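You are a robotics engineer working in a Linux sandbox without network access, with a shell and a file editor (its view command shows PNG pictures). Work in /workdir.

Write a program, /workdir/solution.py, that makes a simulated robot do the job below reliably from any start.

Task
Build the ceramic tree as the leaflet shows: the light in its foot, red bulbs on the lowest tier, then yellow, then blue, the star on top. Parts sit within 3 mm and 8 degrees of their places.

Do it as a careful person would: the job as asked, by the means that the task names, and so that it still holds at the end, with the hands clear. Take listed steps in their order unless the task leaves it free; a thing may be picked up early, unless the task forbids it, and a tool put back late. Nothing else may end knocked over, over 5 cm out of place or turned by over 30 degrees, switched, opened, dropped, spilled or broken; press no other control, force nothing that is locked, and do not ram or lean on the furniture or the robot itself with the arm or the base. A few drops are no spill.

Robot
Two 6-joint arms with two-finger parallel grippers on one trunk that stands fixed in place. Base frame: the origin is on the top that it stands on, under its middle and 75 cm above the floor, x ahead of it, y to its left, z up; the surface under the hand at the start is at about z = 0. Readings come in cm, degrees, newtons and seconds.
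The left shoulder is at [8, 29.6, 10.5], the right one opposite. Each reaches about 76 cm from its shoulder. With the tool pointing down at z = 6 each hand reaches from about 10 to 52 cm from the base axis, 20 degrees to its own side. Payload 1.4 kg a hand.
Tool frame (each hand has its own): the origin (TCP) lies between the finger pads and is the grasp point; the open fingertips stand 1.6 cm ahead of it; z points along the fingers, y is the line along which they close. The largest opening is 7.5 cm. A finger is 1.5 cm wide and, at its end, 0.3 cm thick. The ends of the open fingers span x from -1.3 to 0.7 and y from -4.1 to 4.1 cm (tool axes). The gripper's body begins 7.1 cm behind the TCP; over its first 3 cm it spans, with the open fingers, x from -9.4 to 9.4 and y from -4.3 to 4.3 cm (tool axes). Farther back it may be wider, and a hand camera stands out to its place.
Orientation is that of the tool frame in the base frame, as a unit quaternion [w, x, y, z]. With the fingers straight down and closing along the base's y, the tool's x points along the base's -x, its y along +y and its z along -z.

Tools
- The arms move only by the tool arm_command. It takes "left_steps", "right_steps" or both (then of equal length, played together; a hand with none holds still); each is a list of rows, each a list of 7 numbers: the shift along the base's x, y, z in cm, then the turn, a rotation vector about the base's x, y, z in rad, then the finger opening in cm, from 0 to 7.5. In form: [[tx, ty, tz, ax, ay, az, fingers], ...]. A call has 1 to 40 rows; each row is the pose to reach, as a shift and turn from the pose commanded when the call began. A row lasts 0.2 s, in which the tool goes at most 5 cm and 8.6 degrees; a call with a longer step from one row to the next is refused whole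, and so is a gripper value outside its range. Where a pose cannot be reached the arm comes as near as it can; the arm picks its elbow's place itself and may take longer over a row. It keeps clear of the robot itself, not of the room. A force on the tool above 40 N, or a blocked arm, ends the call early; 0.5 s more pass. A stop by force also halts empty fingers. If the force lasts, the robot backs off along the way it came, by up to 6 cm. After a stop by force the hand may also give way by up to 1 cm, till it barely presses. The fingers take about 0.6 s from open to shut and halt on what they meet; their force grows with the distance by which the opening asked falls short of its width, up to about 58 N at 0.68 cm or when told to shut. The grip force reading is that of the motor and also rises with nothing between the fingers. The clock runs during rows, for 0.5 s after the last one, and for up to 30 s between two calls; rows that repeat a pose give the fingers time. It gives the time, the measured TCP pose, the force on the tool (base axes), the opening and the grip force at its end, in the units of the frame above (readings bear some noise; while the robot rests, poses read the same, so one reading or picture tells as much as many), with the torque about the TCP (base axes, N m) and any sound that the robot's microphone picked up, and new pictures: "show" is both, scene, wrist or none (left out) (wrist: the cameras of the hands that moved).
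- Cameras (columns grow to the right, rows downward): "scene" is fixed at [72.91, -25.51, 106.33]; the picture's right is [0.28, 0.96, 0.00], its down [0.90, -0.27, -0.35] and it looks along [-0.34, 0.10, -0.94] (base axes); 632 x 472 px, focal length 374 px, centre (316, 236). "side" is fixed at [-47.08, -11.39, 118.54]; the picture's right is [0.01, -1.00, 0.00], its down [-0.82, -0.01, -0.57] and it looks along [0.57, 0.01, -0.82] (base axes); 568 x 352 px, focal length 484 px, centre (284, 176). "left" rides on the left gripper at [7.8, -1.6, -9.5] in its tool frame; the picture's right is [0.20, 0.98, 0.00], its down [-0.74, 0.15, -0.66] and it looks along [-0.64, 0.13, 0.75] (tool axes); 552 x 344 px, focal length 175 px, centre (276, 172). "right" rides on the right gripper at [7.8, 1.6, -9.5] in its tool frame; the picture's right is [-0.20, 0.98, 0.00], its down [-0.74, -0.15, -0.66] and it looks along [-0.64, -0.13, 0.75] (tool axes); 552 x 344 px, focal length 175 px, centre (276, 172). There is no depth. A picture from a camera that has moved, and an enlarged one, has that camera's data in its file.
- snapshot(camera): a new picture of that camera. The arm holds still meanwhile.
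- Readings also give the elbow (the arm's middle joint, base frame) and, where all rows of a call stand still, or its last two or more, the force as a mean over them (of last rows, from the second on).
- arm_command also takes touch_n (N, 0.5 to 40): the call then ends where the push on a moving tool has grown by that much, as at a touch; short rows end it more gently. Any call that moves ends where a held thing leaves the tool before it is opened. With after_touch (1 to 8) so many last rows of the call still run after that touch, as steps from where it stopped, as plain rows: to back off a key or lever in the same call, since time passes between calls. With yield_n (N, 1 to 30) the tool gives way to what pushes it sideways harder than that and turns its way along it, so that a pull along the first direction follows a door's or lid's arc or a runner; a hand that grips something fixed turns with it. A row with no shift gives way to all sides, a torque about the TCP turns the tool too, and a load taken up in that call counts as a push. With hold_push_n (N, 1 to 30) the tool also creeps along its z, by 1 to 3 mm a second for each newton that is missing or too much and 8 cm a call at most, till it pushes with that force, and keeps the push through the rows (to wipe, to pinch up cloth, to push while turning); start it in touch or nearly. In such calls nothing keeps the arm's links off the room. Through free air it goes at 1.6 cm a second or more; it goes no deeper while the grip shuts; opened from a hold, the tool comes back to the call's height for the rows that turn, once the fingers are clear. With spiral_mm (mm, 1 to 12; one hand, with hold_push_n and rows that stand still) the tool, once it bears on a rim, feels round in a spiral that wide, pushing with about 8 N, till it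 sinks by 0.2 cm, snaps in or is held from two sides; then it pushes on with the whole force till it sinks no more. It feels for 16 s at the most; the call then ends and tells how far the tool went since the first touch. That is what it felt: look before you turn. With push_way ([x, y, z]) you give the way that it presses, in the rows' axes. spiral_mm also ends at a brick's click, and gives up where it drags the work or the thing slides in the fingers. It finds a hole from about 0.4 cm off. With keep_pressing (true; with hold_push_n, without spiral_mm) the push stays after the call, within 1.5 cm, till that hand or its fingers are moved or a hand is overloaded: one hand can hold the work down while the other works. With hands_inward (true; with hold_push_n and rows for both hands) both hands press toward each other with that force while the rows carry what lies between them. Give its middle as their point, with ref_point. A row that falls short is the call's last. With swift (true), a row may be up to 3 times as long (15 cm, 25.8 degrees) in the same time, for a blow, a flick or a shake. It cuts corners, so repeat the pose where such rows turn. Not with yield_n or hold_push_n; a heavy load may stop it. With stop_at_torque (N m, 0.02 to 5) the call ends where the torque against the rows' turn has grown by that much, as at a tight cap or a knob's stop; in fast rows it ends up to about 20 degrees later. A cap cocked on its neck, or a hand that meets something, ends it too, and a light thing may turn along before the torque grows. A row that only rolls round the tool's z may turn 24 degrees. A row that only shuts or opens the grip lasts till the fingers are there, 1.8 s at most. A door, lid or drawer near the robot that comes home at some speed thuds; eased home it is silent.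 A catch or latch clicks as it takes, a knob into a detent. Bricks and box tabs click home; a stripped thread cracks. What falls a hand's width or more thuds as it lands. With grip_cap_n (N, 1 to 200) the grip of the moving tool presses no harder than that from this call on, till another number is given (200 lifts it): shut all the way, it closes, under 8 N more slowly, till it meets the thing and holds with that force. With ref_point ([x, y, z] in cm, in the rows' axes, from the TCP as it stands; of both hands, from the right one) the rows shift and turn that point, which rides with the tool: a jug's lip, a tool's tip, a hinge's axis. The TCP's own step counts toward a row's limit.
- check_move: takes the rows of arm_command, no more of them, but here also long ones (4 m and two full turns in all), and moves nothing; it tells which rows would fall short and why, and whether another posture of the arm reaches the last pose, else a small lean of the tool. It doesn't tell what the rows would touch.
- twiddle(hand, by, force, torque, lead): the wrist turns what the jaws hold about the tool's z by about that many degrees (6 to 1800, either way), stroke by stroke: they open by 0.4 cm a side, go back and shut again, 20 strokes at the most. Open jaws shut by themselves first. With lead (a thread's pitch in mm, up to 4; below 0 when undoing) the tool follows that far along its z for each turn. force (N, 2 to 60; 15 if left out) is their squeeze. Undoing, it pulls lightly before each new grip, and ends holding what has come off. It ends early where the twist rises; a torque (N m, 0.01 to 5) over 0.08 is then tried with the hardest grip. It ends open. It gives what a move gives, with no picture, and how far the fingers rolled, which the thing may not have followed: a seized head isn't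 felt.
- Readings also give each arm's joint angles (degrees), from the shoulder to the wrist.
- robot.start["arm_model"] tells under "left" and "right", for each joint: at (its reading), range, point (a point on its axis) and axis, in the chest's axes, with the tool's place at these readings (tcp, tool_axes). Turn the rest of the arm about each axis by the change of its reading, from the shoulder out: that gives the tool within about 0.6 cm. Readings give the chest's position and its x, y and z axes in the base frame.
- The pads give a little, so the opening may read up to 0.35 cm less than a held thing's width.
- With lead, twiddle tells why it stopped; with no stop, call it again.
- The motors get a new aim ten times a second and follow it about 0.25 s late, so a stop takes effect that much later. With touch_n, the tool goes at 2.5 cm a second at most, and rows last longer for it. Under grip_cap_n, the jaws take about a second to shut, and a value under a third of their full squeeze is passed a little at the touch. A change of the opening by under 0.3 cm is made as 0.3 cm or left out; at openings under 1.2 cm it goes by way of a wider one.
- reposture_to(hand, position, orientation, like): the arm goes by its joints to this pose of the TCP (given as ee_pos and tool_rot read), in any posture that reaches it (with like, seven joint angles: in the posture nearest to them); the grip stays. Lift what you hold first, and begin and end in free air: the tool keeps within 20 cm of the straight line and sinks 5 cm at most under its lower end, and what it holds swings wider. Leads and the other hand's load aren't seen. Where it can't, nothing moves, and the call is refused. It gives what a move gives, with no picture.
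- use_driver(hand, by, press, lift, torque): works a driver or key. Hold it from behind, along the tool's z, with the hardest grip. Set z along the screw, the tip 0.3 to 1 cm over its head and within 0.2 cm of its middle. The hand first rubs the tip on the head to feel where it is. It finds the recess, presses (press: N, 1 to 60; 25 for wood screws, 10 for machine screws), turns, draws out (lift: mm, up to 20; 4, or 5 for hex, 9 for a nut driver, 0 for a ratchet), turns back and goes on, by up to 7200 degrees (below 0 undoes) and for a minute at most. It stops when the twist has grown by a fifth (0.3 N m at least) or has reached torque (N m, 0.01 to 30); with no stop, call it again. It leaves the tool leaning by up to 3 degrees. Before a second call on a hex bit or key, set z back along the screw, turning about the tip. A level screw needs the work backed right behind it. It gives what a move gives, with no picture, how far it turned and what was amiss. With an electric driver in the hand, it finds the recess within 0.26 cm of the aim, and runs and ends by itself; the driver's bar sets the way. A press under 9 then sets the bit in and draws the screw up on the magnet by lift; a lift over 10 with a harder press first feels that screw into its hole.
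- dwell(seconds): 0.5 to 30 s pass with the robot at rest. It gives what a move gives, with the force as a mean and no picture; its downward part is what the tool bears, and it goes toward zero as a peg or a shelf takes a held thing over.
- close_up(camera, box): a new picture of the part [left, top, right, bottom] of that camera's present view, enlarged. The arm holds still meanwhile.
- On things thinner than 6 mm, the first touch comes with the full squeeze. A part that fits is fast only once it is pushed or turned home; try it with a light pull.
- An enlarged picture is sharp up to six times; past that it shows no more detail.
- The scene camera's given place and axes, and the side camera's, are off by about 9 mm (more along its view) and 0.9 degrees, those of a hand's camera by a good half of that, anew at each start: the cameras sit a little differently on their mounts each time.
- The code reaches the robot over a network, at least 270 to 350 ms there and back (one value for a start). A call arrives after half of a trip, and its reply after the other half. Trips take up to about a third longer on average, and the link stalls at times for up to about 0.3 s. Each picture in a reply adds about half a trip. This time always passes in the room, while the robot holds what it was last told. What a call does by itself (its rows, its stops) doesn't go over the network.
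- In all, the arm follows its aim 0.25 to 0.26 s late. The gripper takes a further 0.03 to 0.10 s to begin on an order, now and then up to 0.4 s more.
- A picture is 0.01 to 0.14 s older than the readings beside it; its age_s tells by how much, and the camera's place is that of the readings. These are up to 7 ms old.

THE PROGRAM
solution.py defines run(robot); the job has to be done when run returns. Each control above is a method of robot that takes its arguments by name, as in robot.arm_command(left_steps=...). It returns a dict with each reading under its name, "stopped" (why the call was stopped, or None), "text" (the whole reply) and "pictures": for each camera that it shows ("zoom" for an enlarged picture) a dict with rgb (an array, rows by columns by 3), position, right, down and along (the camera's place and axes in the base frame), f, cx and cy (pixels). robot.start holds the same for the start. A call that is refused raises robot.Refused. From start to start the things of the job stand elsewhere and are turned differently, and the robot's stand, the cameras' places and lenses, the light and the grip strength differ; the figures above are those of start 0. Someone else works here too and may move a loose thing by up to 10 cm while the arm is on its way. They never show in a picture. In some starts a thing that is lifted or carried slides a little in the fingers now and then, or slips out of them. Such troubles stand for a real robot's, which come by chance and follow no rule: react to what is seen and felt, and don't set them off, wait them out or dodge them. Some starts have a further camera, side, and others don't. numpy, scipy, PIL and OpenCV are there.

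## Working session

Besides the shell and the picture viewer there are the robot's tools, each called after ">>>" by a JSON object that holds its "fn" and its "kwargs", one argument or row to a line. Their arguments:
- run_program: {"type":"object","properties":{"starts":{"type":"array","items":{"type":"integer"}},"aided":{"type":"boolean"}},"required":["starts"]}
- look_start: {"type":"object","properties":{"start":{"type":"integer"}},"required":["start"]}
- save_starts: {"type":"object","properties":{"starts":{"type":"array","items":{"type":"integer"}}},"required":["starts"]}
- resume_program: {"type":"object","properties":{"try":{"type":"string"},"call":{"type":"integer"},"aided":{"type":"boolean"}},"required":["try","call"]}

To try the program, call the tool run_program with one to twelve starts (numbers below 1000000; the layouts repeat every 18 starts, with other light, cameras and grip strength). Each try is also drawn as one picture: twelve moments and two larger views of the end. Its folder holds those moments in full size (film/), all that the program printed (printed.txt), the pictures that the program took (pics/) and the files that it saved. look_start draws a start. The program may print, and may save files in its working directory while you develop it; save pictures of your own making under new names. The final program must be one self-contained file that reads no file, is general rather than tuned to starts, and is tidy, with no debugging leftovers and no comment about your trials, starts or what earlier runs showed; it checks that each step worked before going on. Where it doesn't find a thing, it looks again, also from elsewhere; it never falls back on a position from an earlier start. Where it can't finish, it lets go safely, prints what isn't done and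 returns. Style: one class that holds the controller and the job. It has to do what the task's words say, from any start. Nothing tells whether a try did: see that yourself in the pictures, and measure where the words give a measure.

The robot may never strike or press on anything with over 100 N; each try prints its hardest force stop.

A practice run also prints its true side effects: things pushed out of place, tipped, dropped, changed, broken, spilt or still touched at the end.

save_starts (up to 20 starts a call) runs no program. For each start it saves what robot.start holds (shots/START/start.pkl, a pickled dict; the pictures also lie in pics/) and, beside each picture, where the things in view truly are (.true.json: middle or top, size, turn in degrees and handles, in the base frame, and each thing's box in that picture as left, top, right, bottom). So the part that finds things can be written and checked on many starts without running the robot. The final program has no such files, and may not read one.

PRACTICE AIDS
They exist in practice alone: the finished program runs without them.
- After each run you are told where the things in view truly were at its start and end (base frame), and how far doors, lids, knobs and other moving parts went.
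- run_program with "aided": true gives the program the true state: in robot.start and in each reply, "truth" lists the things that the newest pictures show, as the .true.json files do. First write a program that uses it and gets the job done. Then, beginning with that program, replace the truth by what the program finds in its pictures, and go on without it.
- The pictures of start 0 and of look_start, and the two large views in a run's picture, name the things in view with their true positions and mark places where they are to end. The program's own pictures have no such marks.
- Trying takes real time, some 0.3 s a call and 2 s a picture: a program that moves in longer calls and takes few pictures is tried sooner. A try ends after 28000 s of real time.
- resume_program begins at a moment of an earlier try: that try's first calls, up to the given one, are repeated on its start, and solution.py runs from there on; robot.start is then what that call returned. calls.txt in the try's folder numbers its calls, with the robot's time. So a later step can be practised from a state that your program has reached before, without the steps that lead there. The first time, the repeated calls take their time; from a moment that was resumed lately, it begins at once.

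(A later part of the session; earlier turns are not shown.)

```bash
cd /workdir; cat dev/p1_geom.py dev/p2_things.py
```

```text
"""Builds the ceramic tree of the leaflet with two soft arms and their cameras.

Every part is a set of convex solids whose outline is fitted to the pictures.  One
Kalman filter holds the places of the parts together with the errors of the arms and
cameras, so that a held part can be steered into its seat by sight.  Lengths are in cm.
"""
import itertools
from types import SimpleNamespace

import cv2
import numpy as np
from scipy.spatial import ConvexHull
from scipy.spatial.transform import Rotation

DEG = np.pi / 180
Z = np.array([0.0, 0.0, 1.0])


# ---------------------------------------------------------------- rigid motions

def shift(x=0.0, y=0.0, z=0.0):
    """Translations as 4x4 matrices; the arguments may be arrays."""
    place = np.stack(np.broadcast_arrays(x, y, z), -1)
    out = np.tile(np.eye(4), place.shape[:-1] + (1, 1))
    out[..., :3, 3] = place
    return out


def turn(axis, angle):
    """Rotations about axis 0, 1 or 2 as 4x4 matrices; the angle may be an array."""
    a, b = (axis + 1) % 3, (axis + 2) % 3
    out = np.tile(np.eye(4), np.shape(angle) + (1, 1))
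    out[..., a, a] = out[..., b, b] = np.cos(angle)
    out[..., b, a] = np.sin(angle)
    out[..., a, b] = -np.sin(angle)
    return out


def inverse(pose):
    out = pose.copy()
    out[..., :3, :3] = np.swapaxes(pose[..., :3, :3], -1, -2)
    out[..., :3, 3:] = -out[..., :3, :3] @ pose[..., :3, 3:]
    return out


def apply(pose, points):
    """Points (n, 3) carried by one pose or by each of many."""
    return np.asarray(points, float) @ np.swapaxes(pose[..., :3, :3], -1, -2) + pose[..., None, :3, 3]


def motion(twist):
    """The pose of a rotation vector followed by a translation."""
    out = shift(*twist[3:])
    out[:3, :3] = Rotation.from_rotvec(twist[:3]).as_matrix()
    return out


def twist_of(pose):
    return np.r_[Rotation.from_matrix(pose[:3, :3]).as_rotvec(), pose[:3, 3]]


def adjoint(pose):
    """Carries a twist from the pose's own frame into the outer one."""
    out = np.kron(np.eye(2), pose[:3, :3])
    out[3:, :3] = np.cross(pose[:3, 3], pose[:3, :3].T).T
    return out


def length(vectors):
    return np.linalg.norm(vectors, axis=-1)


def wrap(angle, period=2 * np.pi):
    return (angle + period / 2) % period - period / 2


def yaw_of(pose):
    return np.arctan2(pose[..., 1, 0], pose[..., 0, 0])


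def attitude(heading, tilt):
    """The tool pointing down, then tilted toward the heading; its camera trails behind."""
    return turn(2, heading) @ turn(1, np.pi - np.asarray(tilt))


# ---------------------------------------------------------------- arm kinematics

UPPER_ARM, FOREARM, FOREARM_RISE, WRIST = 26.4, 24.5, 6.0, 7.4
SHOULDER, FLANGE = (2.0, 0.0, 10.5), (16.63, 0.0, -4.4)
JOINT_RANGE = np.array([[-145, -60, 14.5, -88, -88, -118], [145, 118, 160, 88, 88, 118]]) * DEG
JOINT_AXES = ((2, 1), (1, 1), (1, 1), (1, 1), (2, -1), (0, 1))
JOINT_LAG = np.array([0.2, 0.38, 0.46, 0.32, 0.27, 0.26]) * DEG
STIFFNESS, MOST_GIVE = np.array([8000, 8000, 8000, 1000, 1000, 1000]), 7 * DEG


def links(base, joints):
    """Frames of the six joints and of the tool, shaped (..., 7, 4, 4)."""
    steps = (base, shift(*SHOULDER), shift(z=UPPER_ARM) @ turn(1, -np.pi / 2),
             shift(FOREARM, 0, FOREARM_RISE), shift(WRIST), shift())
    frames, frame = [], np.eye(4)
    for k, (step, (axis, sign)) in enumerate(zip(steps, JOINT_AXES)):
        frame = frame @ step @ turn(axis, sign * joints[..., k])
        frames.append(frame)
    frames.append(frame @ shift(*FLANGE) @ turn(1, np.pi / 2))
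    return np.stack(frames, -3)


def tool_pose(base, joints):
    return links(base, joints)[..., 6, :, :]


def solve_joints(base, pose):
    """Elbow-up joint angles for tool poses; a pose out of reach gives a straight elbow."""
    flange = inverse(base) @ pose @ turn(1, -np.pi / 2) @ inverse(shift(*FLANGE))
    centre = flange[..., :3, 3]
    swing = np.arctan2(centre[..., 1], centre[..., 0])
    local = turn(2, -swing) @ flange
    side = -np.arcsin(np.clip(local[..., 1, 0], -1, 1))
    pitch = np.arctan2(-local[..., 2, 0], local[..., 0, 0])
    rest = turn(2, side) @ turn(1, -pitch) @ local
    out = length(centre[..., :2]) - WRIST * np.cos(pitch) - SHOULDER[0]
    up = centre[..., 2] + WRIST * np.sin(pitch) - SHOULDER[2]
    span, lower = np.hypot(out, up), np.hypot(FOREARM, FOREARM_RISE)

    def corner(a, b, opposite):
        return np.arccos(np.clip((a * a + b * b - opposite * opposite) / (2 * a * b), -1, 1))

    shoulder = np.arctan2(out, up) - corner(UPPER_ARM, span, lower)
    elbow = np.pi - corner(UPPER_ARM, lower, span) + np.arctan2(FOREARM_RISE, FOREARM)
    wrist = wrap(pitch - shoulder - elbow + np.pi / 2)
    return np.stack([swing, shoulder, elbow, wrist, side, np.arctan2(rest[..., 2, 1], rest[..., 1, 1])], -1)


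def give(base, joints, weight):
    """The angles by which the joints' commands have to lead for the arm to bear a weight in newtons."""
    frames = links(base, joints)
    levers = [sign * np.cross(frames[..., k, :3, axis], frames[..., 6, :3, 3] - frames[..., k, :3, 3])[..., 2]
              for k, (axis, sign) in enumerate(JOINT_AXES)]
    return weight * np.stack(levers, -1) / STIFFNESS


def joint_margin(joints):
    return np.minimum(joints - JOINT_RANGE[0], JOINT_RANGE[1] - joints).min(-1)


def spaced(base, path, step, angle):
    """Joint angles along a path such that the tool goes at most step cm and that angle between two."""
    run = np.r_[0, np.cumsum(abs(np.diff(path, axis=0)).max(1) + 1e-9)]
    marks = np.linspace(0, run[-1], 20 + int(run[-1] / (2 * DEG)))
    poses = tool_pose(base, np.stack([np.interp(marks, run, column) for column in np.transpose(path)], 1))
    moves = inverse(poses[:-1]) @ poses[1:]
    effort = np.maximum(length(moves[:, :3, 3]) / step, Rotation.from_matrix(moves[:, :3, :3]).magnitude() / angle)
    effort = np.r_[0, np.cumsum(effort + 1e-9)]
    marks = np.interp(np.linspace(0, effort[-1], int(effort[-1]) + 2), effort, marks)
    return np.stack([np.interp(marks, run, column) for column in np.transpose(path)], 1)


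# ---------------------------------------------------------------- convex solids

def solid(corners, paint=None, blur=0.02, axis=None):
    """The hull of some corners.  A painted solid's outline is tracked, true to within blur.

    axis is the (x, y) of the upright line about which a round solid looks the same when turned.
    """
    corners = np.asarray(corners, float)
    centre = (corners.min(0) + corners.max(0)) / 2
    planes = np.unique(ConvexHull(corners).equations.round(5), axis=0)
    return SimpleNamespace(corners=corners, planes=planes, centre=centre, paint=paint, blur=blur, axis=axis,
                           radius=length(corners - centre).max())


def lathe(profile, paint=None, blur=0.02, at=(0.0, 0.0), sides=28):
    """A solid of revolution about z from (radius, height) pairs."""
    angles = (np.arange(sides) + 0.5) * 2 * np.pi / sides
    grow = np.sqrt(2) if sides == 4 else 1 + (np.pi / sides) ** 2 / 3
    return solid([(at[0] + r * grow * np.cos(a), at[1] + r * grow * np.sin(a), z)
                  for r, z in profile for a in angles], paint, blur, None if sides == 4 else at)


def disc(radius, z, paint, blur=0.02, **shape):
    return lathe([(radius, z - 0.01), (radius, z)], paint, blur, **shape)


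def box(xs, ys, zs, paint=None, blur=0.02):
    return solid(list(itertools.product(xs, ys, zs)), paint, blur)


def rod(start, end, radius):
    cube = np.array(list(itertools.product((-0.6, 0.6), repeat=3)))
    ball = radius * np.vstack([cube, np.eye(3), -np.eye(3)])
    return solid(np.vstack([ball + start, ball + end]))


def cast(eye, rays, scene):
    """How far along each ray the first solid of the scene [(pose, solids)] lies, and its paint."""
    depth, paint = np.full(len(rays), np.inf), np.full(len(rays), '', object)
    units = rays / length(rays)[:, None]
    for pose, solids in scene:
        origin, local = (eye - pose[:3, 3]) @ pose[:3, :3], units @ pose[:3, :3]
        for piece in solids:
            toward = piece.centre - origin
            near = np.flatnonzero(toward @ toward - (local @ toward) ** 2 < piece.radius ** 2)
            if not len(near):
                continue
            slope = local[near] @ piece.planes[:, :3].T
            reach = -(piece.planes[:, :3] @ origin + piece.planes[:, 3]) / np.where(slope == 0, 1e-12, slope)
            enter = np.where(slope < 0, reach, -np.inf).max(1)
            hit = (enter > 0) & (enter < np.where(slope < 0, np.inf, reach).min(1)) & (enter < depth[near])
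            depth[near[hit]], paint[near[hit]] = enter[hit], piece.paint
    return depth, paint


# ---------------------------------------------------------------- outlines in pictures

# Weights on red, green and blue that make a paint brighter than what lies around it.
PAINTS = {'red': (1.0, -1.25, 0.0), 'yellow': (0.5, 0.4, -1.5), 'blue': (-0.7, -0.3, 1.1),
          'green': (-1.2, 1.2, 0.0), 'white': (0.0, 0.0, 1.0), 'dark': (-0.45, -0.35, -0.2),
          'grey': (-1.2, 0.0, 1.6), 'crease': (0.6, 0.9, 0.5), 'finger': (-0.45, -0.35, -0.2)}
# Pixels by which a glossy paint's edge shows inside its true outline.
SHEEN = {'red': 0.5, 'yellow': 0.5, 'blue': 0.35, 'dark': 0.35, 'white': -0.1}


def project(picture, points):
    """Pixels of points given in the camera's frame."""
    return picture['f'] * points[..., :2] / np.maximum(points[..., 2:], 1e-3) + (picture['cx'], picture['cy'])


def unproject(picture, pixels):
    flat = (np.asarray(pixels, float) - (picture['cx'], picture['cy'])) / picture['f']
    return np.concatenate([flat, np.ones_like(flat[..., :1])], -1)


def in_frame(picture, pixels, border=0.0):
    size = np.array(picture['rgb'].shape[1::-1])
    return ((pixels > border) & (pixels < size - border)).all(-1)


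def sample(image, pixels):
    """Bilinear look-up at an (n, m, 2) array of pixels."""
    return cv2.remap(image, (pixels - 0.5).astype(np.float32), None, cv2.INTER_LINEAR,
                     borderMode=cv2.BORDER_REPLICATE)


def outline(picture, pose, solids, scene):
    """The visible outline of painted solids at a pose; pose and scene are in the camera's frame."""
    rows = []
    for number, piece in enumerate(solids):
        corners = apply(pose, piece.corners)
        if piece.paint is None or corners[:, 2].min() < 1:
            continue
        pixels = project(picture, corners)
        first = cv2.convexHull(pixels.astype(np.float32), returnPoints=False)[:, 0]
        second = np.roll(first, -1)
        sides = pixels[second] - pixels[first]
        run = np.r_[0, np.cumsum(length(sides))]
        count = int(np.clip(run[-1] / 5, 8, 70))
        along = (np.arange(count) + 0.5) * run[-1] / count
        k = np.searchsorted(run, along) - 1
        share = (along - run[k]) / (run[k + 1] - run[k])
        point = piece.corners[first[k]] + share[:, None] * (piece.corners[second[k]] - piece.corners[first[k]])
        normal = sides[k, ::-1] * (1, -1) / length(sides[k])[:, None]
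        lever = point[:, :2] if piece.axis is None else np.tile(piece.axis, (count, 1))
        rows.append(np.c_[point, normal, np.full(count, number), lever])
    rows = np.vstack(rows) if rows else np.empty((0, 8))
    paint = np.array([piece.paint for piece in solids], object)[rows[:, 5].astype(int)]
    points = apply(pose, rows[:, :3])
    pixels = project(picture, points)
    beside = pixels + rows[:, 3:5] * np.maximum(1.0, 0.06 * picture['f'] / points[:, 2:])
    depth, behind = cast(np.zeros(3), unproject(picture, beside), scene + [(pose, solids)])
    free = depth - length(points) > np.where(behind == 'finger', 1.0, -0.25)
    keep = in_frame(picture, pixels, 3) & free & ((behind != paint) | (paint == 'crease'))
    unsigned = (paint == 'crease') | ((paint == 'white') & np.equal(behind, None))
    rows, paint = rows[keep], paint[keep]
    return SimpleNamespace(points=rows[:, :3], normals=rows[:, 3:5], levers=rows[:, 6:], pixels=pixels[keep],
                           paint=paint, scale=picture['f'] / points[keep, 2], unsigned=unsigned[keep],
                           blur=np.array([piece.blur for piece in solids])[rows[:, 5].astype(int)],
                           weights=np.array([PAINTS[p] for p in paint]).reshape(-1, 3))


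def find_edges(image, edge, reach):
    """For each outline point the offset in pixels of the best step along its normal, and its height."""
    steps = np.arange(-np.ceil(reach.max()) - 2, np.ceil(reach.max()) + 2.1, 0.5)
    along = edge.normals[:, ::-1] * (1, -1)
    places = edge.pixels[:, None] + edge.normals[:, None] * steps[:, None]
    colours = sum(sample(image, places + side * along[:, None]) for side in (-1, 0, 1)) / 3
    profile = np.einsum('nkc,nc->nk', colours, edge.weights)
    fall = profile[:, :-4] - profile[:, 4:]
    fall[edge.unsigned] = abs(fall[edge.unsigned])
    steps = steps[2:-2]
    peak = (fall[:, 1:-1] >= fall[:, :-2]) & (fall[:, 1:-1] >= fall[:, 2:])
    best = (np.sqrt(np.maximum(fall[:, 1:-1], 0)) * peak
            * np.exp(-0.7 * (steps[1:-1] / reach[:, None]) ** 2)).argmax(1) + 1
    before, height, after = (fall[np.arange(len(best)), best + k] for k in (-1, 0, 1))
    fine = np.clip(0.5 * (before - after) / np.minimum(before - 2 * height + after, -1e-6), -0.5, 0.5)
    return steps[best] + 0.5 * fine + [SHEEN.get(paint, 0) for paint in edge.paint], height


def edge_rates(picture, pose, edge, directions=None):
    """Pixels by which each outline point moves along its normal per unit twist of the body."""
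    directions = edge.normals if directions is None else np.tile(directions, (len(edge.points), 1))
    points = apply(pose, edge.points)
    pull = np.c_[directions, -(directions * points[:, :2]).sum(1) / points[:, 2]] * edge.scale[:, None]
    pull = pull @ pose[:3, :3]
    spin = edge.levers[:, 0] * pull[:, 1] - edge.levers[:, 1] * pull[:, 0]
    return np.c_[np.cross(edge.points, pull)[:, :2], spin, pull]


def sweep_outline(picture, pose, spread, solids, scene, planes):
    """Tries poses on a grid within the spread (a covariance); gives the best and its score.

    planes keeps the smoothed colour planes of the picture from one call to the next.
    """
    edge = outline(picture, pose, solids, scene)
    if len(edge.points) < 10:
        return pose, 0.0
    values, vectors = np.linalg.eigh(spread)
    root = vectors * np.sqrt(np.maximum(values, 0))
    flow = np.stack([edge_rates(picture, pose, edge, way) @ root for way in np.eye(2)], 1)
    values, vectors = np.linalg.eigh(np.einsum('nia,nib->ab', flow, flow) / len(flow))
    root, flow, sigma = root @ vectors, flow @ vectors, np.sqrt(np.maximum(values, 1e-9))
    finest = 1.4 ** np.round(np.log(max(1.0, 0.13 * edge.scale.mean())) / np.log(1.4))
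    centre, limits = np.zeros(6), np.where(sigma > 0.1 * sigma[-1], 3.6 * sigma, 0)
    while True:
        step = finest
        while np.prod(2 * np.floor(limits / step) + 1) > 5000:
            step *= 1.4
        counts = (limits / step).astype(int)
< truncated lines 328-365 >
...step) / tolerance) ** 2) ** 2
            information = 0.25 * (rates.T * weight) @ rates
            pull = 0.25 * (rates.T * weight) @ (offsets + rates @ start)
            step = spread @ np.linalg.solve(np.eye(6) + information @ spread, pull) - start
        pose = pose @ motion(step)
    met = (abs(offsets - rates @ step) < 2.5 * noise) & (height > 10)
    return SimpleNamespace(pose=pose, information=information, count=len(met),
                           share=np.average(met, weights=np.where(edge.unsigned, 0.4, 1.0)))


def square_turn(picture, pose, scene):
    """By how much the foot's square spigot is turned from a pose; None where the picture doesn't tell.

    Its faint straight edges add up when the picture, laid flat on its top, is summed along them.
    """
    cell, inner, outer, height = 0.05, 1.75, 3.3, 5.4
    scale = picture['f'] / length(pose[:3, 3])
    if scale < 12:
        return None
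    x, y = np.meshgrid(*2 * [np.arange(-outer, outer, cell)])
    points = apply(pose, np.c_[x.ravel(), y.ravel(), np.full(x.size, height)])
    pixels = project(picture, points)
    shown = in_frame(picture, pixels, 3) & (cast(np.zeros(3), points, scene)[0] > length(points))
    ring = (np.hypot(x, y) > inner) & (np.hypot(x, y) < outer)
    used = cv2.erode(np.uint8(ring & shown.reshape(x.shape)), np.ones((5, 5))) > 0
    if used.sum() < 0.3 * ring.sum():
        return None
    shade = cv2.GaussianBlur(np.log(np.float32(picture['rgb']).sum(2) + 30), (0, 0), max(0.6, 0.7 * cell * scale))
    slopes = np.stack(np.gradient(sample(shade, pixels.reshape(*x.shape, 2)))[::-1], -1)[used]
    slopes, places = slopes / (length(slopes)[:, None] + 0.03), np.c_[x[used], y[used]]
    score = np.reshape([(np.bincount(np.int32((places @ way + outer) / cell), slopes @ way) ** 2).sum()
                        for way in turn(2, np.arange(180) * DEG)[:, :2, 0]], (2, 90)).sum(0)
    return wrap(score.argmax() * DEG, np.pi / 2) if score.max() > 3.5 * np.median(score) else None


def colour_masks(rgb):
    """Where each of the parts' colours shows."""
    red, green, blue = cv2.split(cv2.GaussianBlur(rgb.astype(np.float32), (0, 0), 0.7))
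    return {'green': (green > 1.06 * red + 2) & (green > blue),
            'white': (blue > 0.78 * red) & (blue > 100) & (red > 0.95 * green),
            'yellow': (blue < 0.45 * green) & (green > 0.62 * red) & (red > 80),
            'red': (red > 1.75 * green) & (red > 75),
            'blue': (blue > 1.25 * red + 4) & (blue > 1.1 * green + 4)}


def white_balance(rgb):
    """Gains that give the table's wood its usual colour."""
    pixels = rgb.reshape(-1, 3)[::7].astype(float)
    wood = pixels[(pixels[:, 0] > 1.12 * pixels[:, 1]) & (pixels[:, 0] > 1.5 * pixels[:, 2]) & (pixels[:, 0] > 80)]
    return (190, 158, 111) / np.median(wood, 0) if len(wood) > 500 else np.ones(3)


def blobs(mask):
    """The convex outlines of a mask's patches, largest first."""
    closed = cv2.morphologyEx(mask.astype(np.uint8), cv2.MORPH_CLOSE, np.ones((3, 3)))
    _, labels, stats, _ = cv2.connectedComponentsWithStats(closed)
    for label in 1 + np.argsort(-stats[1:, 4])[:40]:
        left, top, width, height, area = stats[label]
        if area >= 14:
            inside = np.argwhere(labels[top:top + height, left:left + width] == label)[:, ::-1] + (left, top)
            yield hull_of((hull_of(inside)[:, None] + [(0, 0.5), (1, 0.5), (0.5, 0), (0.5, 1)]).reshape(-1, 2))


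def hull_of(pixels):
    return cv2.convexHull(np.float32(pixels))[:, 0]


def middle_of(hull):
    moments = cv2.moments(hull)
    return np.float32([moments['m10'], moments['m01']]) / max(moments['m00'], 1e-9)


def likeness(first, second):
    """The overlap of two convex outlines laid middle on middle, from 0 to 1."""
    common = cv2.intersectConvexConvex(first - middle_of(first), second - middle_of(second))[0]
    return common / (cv2.contourArea(first) + cv2.contourArea(second) - common)


# ---------------------------------------------------------------- the things

SPIGOT, SOCKET_TOP, PEG, BOARD_TOP = 1.6, 1.76, 1.07, 1.7
WALL, TABLE_DEPTH = 21.0, 80.0
GAPE = 1.6
QUARTER = np.pi / 2
TURNS = np.arange(24) * np.pi / 12
LYING = shift(z=0.6) @ turn(1, QUARTER) @ shift(z=-1.8)


def model(solids, colour=None, **traits):
    """A kind of thing.  Traits of a part: the height of the fingertips on it (grip), its width
    and the force there, how deep it goes into its seat, the turn after which it looks the same
    (period), and how many such turns have to be tried till it fits (keys).  Its bulk is the size
    of the marks by which it is known in a picture."""
    corners = np.vstack([piece.corners for piece in solids])
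    tinted = [piece.corners for piece in solids if piece.paint in (colour, 'crease' if colour == 'green' else 'grey')]
    traits = {'weight': 0.0, 'period': 0, 'keys': 1, 'parting': GAPE, 'pegged': False, 'seats': {},
              'rests': shift()[None], **traits}
    radius = length(corners[:, :2]).max()
    return SimpleNamespace(solids=solids, corners=corners, colour=colour, tinted=np.vstack(tinted) if colour else None,
                           height=corners[:, 2].max(), radius=radius, bulk=radius if colour else 0.3, **traits)


def spigot(half, foot, paint='crease'):
    top = foot + SPIGOT
    return [lathe([(half, foot), (half, top - 0.25), (half - 0.25, top)], paint, 0.05, sides=4),
            disc(half + 0.03, top - 0.28, paint, 0.05, sides=4)]


def tier(profile, half, ring, phase, weight, bulb_kind, next_kind):
    top = profile[-1][1]
    places = ring * np.c_[np.cos(phase + TURNS[::6]), np.sin(phase + TURNS[::6])]
    solids = [lathe([(profile[0][0] - 0.35, 0)] + profile, 'green', 0.1)] + spigot(half, top)
    for at in places:
        solids += [lathe([(0.772, 0.26), (0.772, SOCKET_TOP - 0.04), (0.73, SOCKET_TOP - 0.01)], 'white', at=at),
                   disc(0.286, SOCKET_TOP, 'dark', at=at)]
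    return model(solids, 'green', grip=top + 0.45, width=2 * half, force=40, weight=weight, depth=SPIGOT,
                 period=QUARTER, rests=turn(2, TURNS[:6]), sockets=np.c_[places, np.zeros(4)],
                 seats={bulb_kind: shift(*places.T, SOCKET_TOP - PEG), next_kind: shift(z=[top])})


def tip():
    """The tree's tip.  Its sixteen boughs don't tell which way the square socket beneath them is turned."""
    bough = [(middle + r * np.cos(a), r * np.sin(a), z) for a in TURNS[::2]
             for middle, r, z in ((2.5, 0.45, 0), (2.52, 0.51, 0.5), (1.82, 0.4, 1.8))]
    solids = [solid(apply(turn(2, k * QUARTER / 4), bough), 'green', 0.03) for k in range(16)]
    solids += [lathe([(2.5, 0), (1.9, 1.8)]), lathe([(2.18, 1.9), (1.16, 3.47)], 'green', 0.05),
               lathe([(0.875, 3.47), (0.875, 5.02), (0.8, 5.1)], 'crease'), disc(0.31, 5.11, 'dark')]
    return model(solids, 'green', grip=4.05, width=1.78, force=30, depth=SPIGOT, period=QUARTER / 4, keys=4,
                 seats={'star': shift(z=[4.1])})


def peg(colour):
    return lathe([(0.157, 0), (0.239, 0.17), (0.239, PEG)], colour)


def bulb(colour):
    return model([peg(colour), lathe([(0.59, PEG), (0.6, 2.25), (0.475, 2.85), (0.097, 3.7)], colour, 0.03)], colour,
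                 grip=PEG + 0.55, width=1.2, force=20, depth=PEG, parting=0.6, pegged=True,
                 rests=np.concatenate([shift()[None], turn(2, TURNS) @ LYING]))


def star():
    solids = [peg('yellow'), lathe([(0.51, 1.0), (0.51, 2.5)], 'yellow')]
    for angle in np.arange(5) * 72 * DEG:
        kite = [(r * np.sin(angle + side), 3.04 + r * np.cos(angle + side))
                for r, side in ((0, 0), (1.95, 0), (0.91, -36 * DEG), (0.91, 36 * DEG))]
        solids.append(solid([(x, y, z) for x, z in kite for y in (-0.385, 0.385)], 'yellow', 0.03))
    return model(solids, 'yellow', grip=2.65, width=0.8, force=20, depth=1.0, period=np.pi, pegged=True,
                 rests=shift(z=BOARD_TOP - 1.0) @ turn(2, TURNS[:12]))


def board():
    """The peg board; the star's hole is its origin."""
    holes = np.array([(0, 0)] + list(itertools.product(4.6 + 3.7 * np.arange(4), (-3.7, 0, 3.7))))
    return model([box((-2.6, 18.3), (-5.7, 5.7), (0, BOARD_TOP))]
                 + [disc(0.29, BOARD_TOP + 0.01, 'dark', 0.03, at=at) for at in holes], holes=holes)


def leaflet():
    """The leaning sheet with its green drawings, and the wall behind it."""
    sheet = turn(1, 32 * DEG)
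    drawings = np.array([(-5.2, 22.5, 2.1), (-15.1, 21.2, 2.0), (15.1, 13.0, 2.3), (5.0, 12.4, 2.0), (-5.1, 11.8, 2.2),
                         (-15.1, 11.2, 2.0), (15.1, 2.8, 1.9), (-5.1, 4.2, 2.2), (-15.2, 4.5, 3.3)])
    face = apply(sheet, list(itertools.product([0], (-21, 21), (0, 29.7))))
    solids = [solid(np.vstack([face, [(17, -21, 0), (17, 21, 0)]])), box((WALL, 60), (-200, 200), (0, 200))]
    solids += [solid(apply(sheet @ shift(-0.05, y, z) @ turn(1, QUARTER), disc(r, 0, None).corners), 'green', 0.3)
               for y, z, r in drawings]
    paper = list(itertools.product([0], (-19.7, -10.3, 0, 10.3, 19.7), (2.5, 12, 21))) + [(0, 5, 6.5), (0, 5, 24.5)]
    return model(solids, green=apply(sheet, np.c_[np.zeros(9), drawings[:, :2]]), white=apply(sheet, paper),
                 neither=np.vstack([apply(sheet, [(0, 15, 22)]), [(-2, y, 0) for y in range(-18, 19, 9)]]))


MODELS = {
    'foot': model([lathe([(6.62, 0), (6.62, 1.18)]), lathe([(6.62, 1.18), (4.3, 2.15)], 'white'),
                   lathe([(4.3, 2.15), (3.9, 4.0)], 'dark'), disc(3.9, 4.01, 'crease', 0.05),
                   disc(1.58, 5.61, 'crease', 0.05)] + spigot(2.28, 4.0, None), 'white',
                  grip=4.45, width=4.56, force=50, weight=10.0, depth=0, period=QUARTER, rests=turn(2, TURNS[:6:2]),
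                  seats={'light': shift(z=[4.4]), 'large tier': shift(z=[4.0])}),
    'light': model([lathe([(1.5, 0), (1.5, 2.08)], 'grey'), disc(1.5, 2.09, 'crease'),
                    lathe([(0.8, 2.08), (0.65, 2.27), (0.1, 2.6)], 'yellow', 0.05)], 'white',
                   grip=1.55, width=3.0, force=25, depth=1.2),
    'large tier': tier([(6.87, 0.36), (5.92, 2.0), (4.42, 4.4)], 1.79, 7.19, QUARTER / 2, 3.5,
                       'red bulb', 'medium tier'),
    'medium tier': tier([(5.49, 0.28), (4.76, 1.8), (3.41, 4.0)], 1.39, 5.79, 0, 2.1,
                        'yellow bulb', 'small tier'),
    'small tier': tier([(4.19, 0.25), (3.52, 1.8), (2.51, 3.6)], 1.03, 4.49, QUARTER / 2, 1.1,
                       'blue bulb', 'tip'),
    'tip': tip(),
    'red bulb': bulb('red'), 'yellow bulb': bulb('yellow'), 'blue bulb': bulb('blue'),
    'star': star(), 'board': board(), 'leaflet': leaflet()}

# The leaflet's steps: which kind of part goes onto which.
STEPS = [(guest, host) for host in MODELS for guest in MODELS[host].seats]
KIT = ['foot'] + [guest for guest, host in STEPS for _ in MODELS[host].seats[guest]]


# ---------------------------------------------------------------- the robot's shape

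# A finger by stations along it: z, x of its front and back edge, thickness.
FINGER = np.array([(1.21, 0.74, -0.28, 0.28), (1.0, 0.72, -0.55, 0.32), (-0.05, 0.7, -1.7, 0.53),
                   (-1.44, 0.74, -2.84, 0.76), (-5.4, 0.73, -6.04, 2.42)])
PINCH = np.array([0.15, 0.0, 0.8])
GRIPPER = [box((-9.4, 0.8), (-4.6, 4.6), (-8.5, -5.4)), rod((-4.4, 0, -9), (-4.4, 0, -19), 3.6)]
LIMBS = [[lathe([(5.0, 0), (5.0, 14)], sides=8)], [rod((0, 0, 0), (0, 0, UPPER_ARM), 4.2)],
         [rod((0, 0, 0), (4, 0, FOREARM_RISE), 4.2), rod((4, 0, FOREARM_RISE), (FOREARM, 0, FOREARM_RISE), 3.8)],
         [rod((0, 0, 0), (WRIST, 0, 0), 4.5)]]
STAND = [lathe([(4.8, 0), (4.8, 5.5)], sides=12), rod((0, 0, 5), (-19, 0, 59), 2.8),
         rod((-16, -4, 68), (-16, 4, 68), 7.0)] + [box((2.4, 9.6), (y - 10, y + 10), (0, 0.6)) for y in (-30, 30)]

# The arms keep this far from the stand and from each other's base.
KEEP_OUT = STAND + [lathe([(6.0, 0), (6.0, 7.5)], sides=12), rod((0, 0, 5), (-19, 0, 59), 4.0)]
PLINTH = [lathe([(9.5, 0), (9.5, 12)], sides=12)]


def fingers(opening):
    return [solid([(x, side * (opening / 2 + y), z) for z, front, back, thickness in stations
                   for x in (front, back) for y in (0.028 - 0.043 * z, thickness)], 'finger', blur)
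            for side in (-1, 1) for stations, blur in ((FINGER[:4], 0.02), (FINGER[3:], 0.05))]


def hand_balls(opening, lens):
    """Balls (x, y, z, radius) that cover the hand, the bulky parts with some room to spare."""
    finger = [(0.6, 1.07, 0.14), (-0.2, 1.07, 0.14), (0.55, 0.55, 0.2), (-0.85, 0.5, 0.2), (0.45, -0.05, 0.27),
              (-1.45, -0.1, 0.27), (0.35, -1.44, 0.4), (-1.05, -1.44, 0.4), (-2.45, -1.44, 0.4), (0.1, -3.0, 0.8),
              (-1.7, -3.2, 0.8), (-3.5, -3.2, 0.8), (-0.2, -4.8, 1.2), (-2.6, -4.8, 1.2), (-5.0, -4.9, 1.2)]
    return np.array([(x, side * (opening / 2 + r), z, r) for x, z, r in finger for side in (-1, 1)]
                    + [(x, y, -7.0, 2.1) for x in (-7.9, -4.4, -0.7) for y in (-3.2, 0, 3.2)]
                    + [(-4.4, 0, z, 4.6) for z in (-10.5, -14, -18)]
                    + [(*(lens + (0.3, 0, -0.3)), 2.5), (4.0, lens[1] / 2, -10.5, 1.8)])


def limb_balls(frames):
    """Centres of balls of 5.5 cm radius along the upper arm, the forearm and the wrist."""
    return np.concatenate([apply(frames[:, 1], np.outer((12, 19, UPPER_ARM), Z)),
                           apply(frames[:, 2], [(x, 0, FOREARM_RISE) for x in (4, 11, 18, FOREARM)]),
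                           frames[:, None, 4, :3, 3]], 1)


def part_balls(part):
    """Balls that fill a part, in its own frame."""
    radius = min(part.radius, 1.2)
    reach = part.radius - radius
    rings = [(r * np.cos(a), r * np.sin(a), radius, radius)
             for r, angles in ((reach, TURNS[::2]), (reach / 2, TURNS[::4])) if r > 0.5 for a in angles]
    return np.array(rings + [(0, 0, z, radius) for z in (radius, part.height - radius)])


def gaps(centres, radii, pose, solids, horizon):
    """For each row of balls the least gap to some solids, up to the horizon."""
    local = apply(inverse(pose), centres)
    least = np.full(local.shape[:-1], float(horizon))
    for piece in solids:
        rough = length(local - piece.centre) - piece.radius - radii
        near = rough < least
        if near.any():
            exact = (local[near] @ piece.planes[:, :3].T + piece.planes[:, 3]).max(1) - radii[near.nonzero()[-1]]
            least[near] = np.minimum(least[near], np.maximum(rough[near], exact))
    return least.min(-1)


def grasp(part, pose, tilt):
    """The tool's poses on a part at some poses, tilted from the part's axis about the line along which it closes."""
    tips = np.array([(x, 0, z) for z, *edges, _ in FINGER[:3] for x in edges])
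    hold = attitude(0, tilt) @ shift(*-PINCH)
    tool = pose @ shift(z=part.grip - apply(hold, tips)[..., 2].min(-1)) @ hold
    floor = np.maximum(apply(pose, part.corners)[..., 2].min(-1), 0) + 0.25
    return shift(z=np.maximum(floor - apply(tool, tips)[..., 2].min(-1), 0)) @ tool
```

```bash
cd /workdir; cat dev/p5_motion.py dev/p6_job.py
```

```text
    # ------------------------------------------------------------ moving

    def send(self, arm, rows, **options):
        """Plays rows of commanded joint angles."""
        rows = np.vstack([spaced(arm.mount, np.array([arm.command, rows[0]]), 3.6, 6.5 * DEG)[1:-1], rows])
        for chunk in np.array_split(rows, 1 + (len(rows) - 1) // 24):
            start, poses = tool_pose(arm.mount, arm.command), tool_pose(arm.mount, chunk)
            turns = Rotation.from_matrix(poses[:, :3, :3] @ start[:3, :3].T).as_rotvec()
            steps = np.c_[poses[:, :3, 3] - start[:3, 3], turns, np.full(len(chunk), arm.opening)]
            reply = self.robot.arm_command(**{arm.name + '_steps': steps.tolist()}, **options)
            self.read(arm, reply)
            short = 'out of reach' in reply['text'] and length(arm.told[:3, 3] - poses[-1, :3, 3]) > 0.7
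            arm.command = chunk[-1]
            if short or reply['stopped']:
                arm.command, arm.sag, arm.lead = arm.reading, np.zeros(6), 0.0
            if short:
                arm.barred.append(rows[-1])
                raise RuntimeError(f'the {arm.name} arm falls short')
            if reply['stopped']:
                raise RuntimeError(f"the {arm.name} arm was stopped: {reply['stopped']}")
            if self.has_lost(arm):
                raise RuntimeError(f'the {arm.held.kind} has slipped out')

    @staticmethod
    def has_lost(arm):
        return arm.held is not None and arm.width < 0.5 * arm.held.model.width

    @staticmethod
    def burden(arm):
        return arm.held.model.weight if arm.held else 0.0

    def follow(self, arm, path, free=True, **options):
        """Drives an arm through rows of true joint angles, leading each joint for its friction and the load.

        What a move through free air falls short by is allowed for in the moves that follow.
        """
        aims = path + arm.reading - arm.joints
        busy = np.ptp(aims, axis=0) > 0.05 * DEG
        ways = np.sign(np.diff(aims, axis=0))
        rows = np.where(busy, aims + JOINT_LAG * np.vstack([ways[0], ways]), arm.command - arm.lead)
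        leads = give(arm.base, path, self.burden(arm))
        arm.lead = leads[-1]
        self.send(arm, rows + leads, **options)
        miss = (arm.reading - aims[-1]) * busy * free
        allowance = miss * (0.9 - 0.4 / (1 + (miss / (0.2 * DEG)) ** 2))
        before, after = tool_pose(arm.mount, np.array([arm.command, arm.command + allowance]))
        arm.command = arm.command + allowance
        arm.sag = arm.sag + np.r_[twist_of(inverse(before) @ after)[:3], after[:3, 3] - before[:3, 3]]

    def line(self, arm, goal, step):
        """Rows of true joint angles that take the tool straight to a pose."""
        twist = twist_of(inverse(arm.pose) @ goal)
        path = solve_joints(arm.base, np.array([arm.pose @ motion(twist * share) for share in np.arange(7) / 6]))
        if joint_margin(path[-1] - arm.errors[:6]) < -0.5 * DEG:
            raise RuntimeError(f"a pose is out of the {arm.name} arm's reach")
        return spaced(arm.base, path, step, 6.5 * DEG)

    def slide(self, arm, goal, step=1.2, free=True):
        self.follow(arm, self.line(arm, goal, step), free)

    def alight(self, arm, goal):
        """Comes down on a pose with every joint on the move, so that friction acts alike each time."""
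        end, above = solve_joints(arm.base, np.array([goal, shift(z=0.8) @ goal]))
        back = np.where(above - end > 1e-6, 1, -1) * np.clip(abs(above - end), 1.3 * JOINT_LAG, 4 * DEG)
        lead_in = self.line(arm, tool_pose(arm.base, end + 0.95 * back), 1.2)
        self.follow(arm, np.vstack([lead_in, end + np.outer((1, 0.66, 0.33, 0), back)]))

    def highest(self, arm, pose, height):
        """A pose raised by up to that height, as far as the arm can follow."""
        poses = shift(z=np.linspace(0, height, 13)) @ pose
        reached = joint_margin(solve_joints(arm.base, poses) - arm.errors[:6]) > DEG
        return poses[np.cumprod(reached[1:]).sum()]

    def lift(self, arm, height):
        self.slide(arm, self.highest(arm, arm.pose, height))

    def grip(self, arm, force):
        arm.opening, arm.sag = 0.0, np.zeros(6)
        self.send(arm, arm.command[None], grip_cap_n=force)

    def release(self, arm, opening):
        """Opens the fingers and takes the strain off the joints, so that the hand stays where it is."""
        if arm.held:
            told = shift(*-arm.sag[3:]) @ tool_pose(arm.mount, arm.command) @ motion(-arm.sag * (1, 1, 1, 0, 0, 0))
            arm.command = solve_joints(arm.mount, told)
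        arm.opening, arm.held, arm.lead = min(opening, 7.5), None, 0.0
        self.send(arm, arm.reading[None])

    def clearances(self, arm, joints, opening, load=None):
        """For each row of joint angles the gap to the table, to the robot and to each thing, up to 4 cm."""
        frames = links(arm.base, joints)
        balls = hand_balls(opening, arm.camera.pose[:3, 3])
        if load:
            filling = part_balls(load.model)
            balls = np.vstack([balls, np.c_[apply(load.pose, filling[:, :3]), filling[:, 3]]])
        hand, limbs = apply(frames[:, 6], balls[:, :3]), limb_balls(frames)
        centres, radii = np.concatenate([hand, limbs], 1), np.r_[balls[:, 3], np.full(limbs.shape[1], 5.5)]
        other = self.arms[arm is self.arms[0]]
        parked = links(other.base, other.rest)
        obstacles = [(self.world(thing), thing.solids) for thing in self.things if thing is not arm.held]
        obstacles += [(np.eye(4), KEEP_OUT), (parked[0], PLINTH), *zip(parked, LIMBS), (parked[6], other.solids)]
        return np.array([(centres[..., 2] - radii).min(1)]
                        + [gaps(hand, balls[:, 3] + 2.2 - 1.4 * k, frames[:, k], LIMBS[k], 4) for k in (0, 1)]
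                        + [gaps(centres, radii, pose, solids, 4) for pose, solids in obstacles])

    def strain(self, arm, poses, opening, focus=None, rise=0.0, room=0.0, weight=0.0):
        """What tool poses cost: much near joint limits and things or with the focus hidden, endless if impossible."""
        joints = solve_joints(arm.base, np.stack([poses, shift(z=rise) @ poses]))
        readings = joints - arm.errors[:6]
        leeway = np.minimum(readings - JOINT_RANGE[0], JOINT_RANGE[1] - readings).min(0)
        lenses = apply(poses, [arm.camera.pose[:3, 3]])[..., 0, :]
        possible = (leeway.min(-1) > 1.5 * DEG) & (lenses[..., 2] > 1)
        bent = abs(give(arm.base, joints[0], weight)).max(-1) / MOST_GIVE
        possible &= bent < 0.9
        for barred in arm.barred:
            possible &= (abs(readings - barred).max(-1) > 12 * DEG).all(0)
        cost = np.full(possible.shape, np.inf)
        if possible.any():
            gap = np.minimum(self.clearances(arm, joints[0][possible], opening) - room, 3)
            cost[possible] = ((8 * DEG / leeway[possible]).sum(1) + 1.5 * (1 - poses[possible][:, 2, 2] ** 2)
                              + 4 * bent[possible] ** 2
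                              + np.where(gap > 0.03, 0.6 / (abs(gap) + 0.1) - 0.6 / 3.1, np.inf).sum(0))
            if focus is not None:
                scene = [(self.world(thing), thing.solids) for thing in self.things if thing is not arm.held]
                for point in focus + 0.7 * turn(2, TURNS[::8])[:, :3, 0]:
                    rays = lenses[possible] - point
                    cost[possible] += 3 * (cast(point, rays, scene + [(np.eye(4), STAND)])[0] < length(rays))
        return cost

    def travel(self, arm, goal, opening=None):
        """Takes the tool to a pose by the shortest free route, with the other arm parked."""
        self.park(self.arms[arm is self.arms[0]])
        self.route(arm, solve_joints(arm.base, goal), opening)

    def route(self, arm, goal, opening=None):
        """Drives an arm to some joint angles by the shortest free path; where none is roomy, a tighter one will do."""
        opening = arm.opening if opening is None else opening
        width = arm.width if arm.held else max(opening, arm.width)
        ends = np.array([arm.joints, goal])
        at_ends = self.clearances(arm, ends, width, arm.held)
        ample = np.r_[7.0, 1.0, 1.0, np.full(len(at_ends) - 3, min(3.5, 2.0 + self.doubt(None, arm)))][:, None]
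        for share, detours in ((1.0, 0), (0.6, 4), (0.3, 8)):
            for path in self.paths(ends, detours):
                joints = spaced(arm.base, path, 1.5, 7 * DEG)
                gained = 0.25 * share * np.arange(len(joints))
                needed = np.minimum(share * ample, np.minimum(at_ends[:, :1] + gained, at_ends[:, 1:] + gained[::-1]))
                bearable = abs(give(arm.base, joints, self.burden(arm))).max() < MOST_GIVE * (1.25 - 0.25 * share)
                if bearable and (self.clearances(arm, joints, width, arm.held) > needed - 0.4).all():
                    arm.opening = opening
                    if arm.held:
                        self.loosen(arm.held, slack(arm.held.model, 0.7, 0.02))
                    return self.follow(arm, spaced(arm.base, path, 2.6 if arm.held else 3.6, 6.5 * DEG))
        raise RuntimeError(f'the {arm.name} arm has no free route')

    def paths(self, ends, detours):
        """Paths between two postures by way of raised ones and of so many chance ones, the shortest first."""
        lifts = np.array([(0, 0, 0, 0, 0, 0), (0, -7, 0, 0, 0, 0), (0, -15, -3, 0, 0, 0), (0, -30, -5, 0, 0, 0),
                          (0, -5, -6, 11, 0, 0), (0, -10, -12, 22, 0, 0)])
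        lifts = np.vstack([lifts, lifts[2] + self.dice.normal(size=(detours, 6)) * (12, 8, 12, 12, 12, 20)]) * DEG
        folded = np.array([0, -20, 95, 60, 0, 0]) * DEG
        vias = [np.clip([*(end + lifts), folded + end * (1, 0, 0, 0, 0, 1)], *JOINT_RANGE) for end in ends]
        paths = [np.array([ends[0], first, second, ends[1]]) for first in vias[0] for second in vias[1]]
        return sorted(paths, key=lambda path: length(np.diff(path, axis=0) * (3, 3, 2, 1, 1, 1)).sum())

    def park(self, arm):
        """Raises a hand out of the other's way."""
        if abs(arm.joints - arm.rest).max() > 10 * DEG:
            self.route(arm, arm.rest)

    def choose_rest(self, arm):
        swings = np.arange(-40, 41, 10) * DEG
        postures = np.outer(swings, np.eye(6)[0]) + np.array([0, -25, 75, 65, 0, 0]) * DEG
        room = np.minimum(self.clearances(arm, postures, 7.5)[3:].min(0), 3.9)
        arm.rest = postures[(room + 0.5 * swings * np.sign(arm.base[1, 3])).argmax()]

    def viewpoints(self, arm, target, distances):
        """Tool poses from which the hand's camera has a point in the free half of its view, with their costs."""
        camera = arm.camera
        ray = camera.pose[:3, :3] @ unproject(camera.picture, (camera.picture['cx'], 0.55 * camera.picture['cy']))
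        ahead = camera.pose[:3, 3] + np.outer(distances, ray / length(ray))
        attitudes = attitude(TURNS[:, None], np.arange(0, 51, 12.5) * DEG).reshape(-1, 1, 4, 4)
        poses = (shift(*target) @ attitudes @ shift(*-ahead.T)).reshape(-1, 4, 4)
        cost = self.strain(arm, poses, 7.5, target, room=2.5) + 0.08 * np.tile(distances, len(attitudes))
        return poses, np.where(poses[:, 2, 3] > 10, cost, np.inf)

    # ------------------------------------------------------------ exploring

    def explore(self):
        """Finds the leaflet and the parts, and learns the errors of both arms."""
        for camera in self.cameras:
            if camera.parent is None and self.one('leaflet') is None:
                self.find_leaflet(SimpleNamespace(camera=camera, picture=camera.picture, planes={}))
        for arm, swing in itertools.product(self.arms[::-1], (0, 35, -35)):
            if self.one('leaflet') is None:
                self.route(arm, np.array([swing, -20, 90, 65, 0, 0]) * DEG)
                self.find_leaflet(self.shoot(arm.camera))
        for arm in self.arms:
            self.choose_rest(arm)
            self.park(arm)
        for view in self.survey():
            self.study(view)
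        for arm in self.arms:
            self.attempt(self.calibrate, arm)
        self.search(*KIT)

    def calibrate(self, arm):
        """Looks at the big things near an arm from several sides, and at its own fingers."""
        marks = [thing for thing in self.things if thing.model.colour in ('green', 'white')]
        marks.sort(key=lambda thing: abs(length(thing.pose[:3, 3] - arm.base[:3, 3]) - 35) - 4 * thing.model.radius)
        headings = []
        for mark, opening in zip(marks[:2] * 3, (7.5, 4.5, 2.0)):
            if self.visit(self.top_of(mark), (24, 32, 42), headings, [arm], opening):
                self.locate(self.shoot(arm.camera, np.array(arm.camera.picture['rgb'].shape[1::-1]) / 2, 3.0), arm)
                self.look(arm, [])

    def top_of(self, thing):
        """A point just above a thing."""
        corners = self.outline_points(thing)
        return np.r_[(corners.min(0) + corners.max(0))[:2] / 2, corners[:, 2].max() + 0.2]

    def outline_points(self, thing):
        return apply(self.world(thing), thing.model.corners)

    def visit(self, point, distances, headings=None, arms=None, opening=None):
        """Brings the camera with the best view to a point, from a heading not yet in the list; gives its arm."""
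        headings, options = [] if headings is None else headings, []
        for arm in arms or [arm for arm in self.arms if arm.held is None]:
            poses, cost = self.viewpoints(arm, point, distances)
            cost += sum(2 + 2 * np.cos(yaw_of(poses) - heading) for heading in headings)
            options.append((cost.min(), arm, poses[cost.argmin()]))
        cost, arm, pose = min(options, key=lambda option: option[0])
        if not np.isfinite(cost):
            return None
        headings.append(yaw_of(pose))
        self.travel(arm, pose, opening)
        return arm

    def inspect(self, thing):
        """Looks closely at a thing, from another side too if need be; tells whether it is there."""
        headings = []
        for _ in range(2):
            arm = self.visit(self.top_of(thing), (20, 26, 34), headings)
            if arm and self.look(arm, [thing], self.outline_points(thing), 3):
                return True
        return False

    def loose(self, kind):
        return [thing for thing in self.things if thing.kind == kind and thing.seat is None]

    def views(self):
        """Ever more laborious pictures: from where the hands are, from the fixed cameras, then from all around."""
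        for arm in self.arms:
            if abs(arm.joints - arm.rest).max() > 10 * DEG:
                yield self.shoot(arm.camera)
                self.park(arm)
        spots = GROUND[self.on_table(GROUND, 2)]
        worth = np.exp(-length(spots[:, None, :2] - np.array(self.places)).min(1) / 8)
        worth *= 1 + 4 * np.exp(-length(spots[:, :2] - self.last_loss) / 12)
        seen = np.zeros(len(spots), bool)
        for view in self.survey():
            seen |= self.in_sight(view, spots, 3)
            yield view
        worth[seen] *= 0.25
        for _ in range(16):
            target = spots[(worth * ((length(spots[:, None] - spots) < 14) @ worth)).argmax()]
            worth[length(spots - target) < 7] *= 0.1
            arm = self.visit(target, (26, 34, 44))
            if arm:
                view = self.shoot(arm.camera)
                worth[self.in_sight(view, spots, 3) & (length(spots - arm.pose[:3, 3]) < 28)] *= 0.1
                yield view

    def search(self, *kinds):
        """Looks the table over until loose parts of these kinds show, as many of each as are named."""
        views = self.views()
        while missing := [kind for kind in kinds if len(self.loose(kind)) < kinds.count(kind)]:
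            view = next(views, None)
            if view is None:
                raise LookupError(f'no {missing[0]} is to be seen')
            self.study(view)
```

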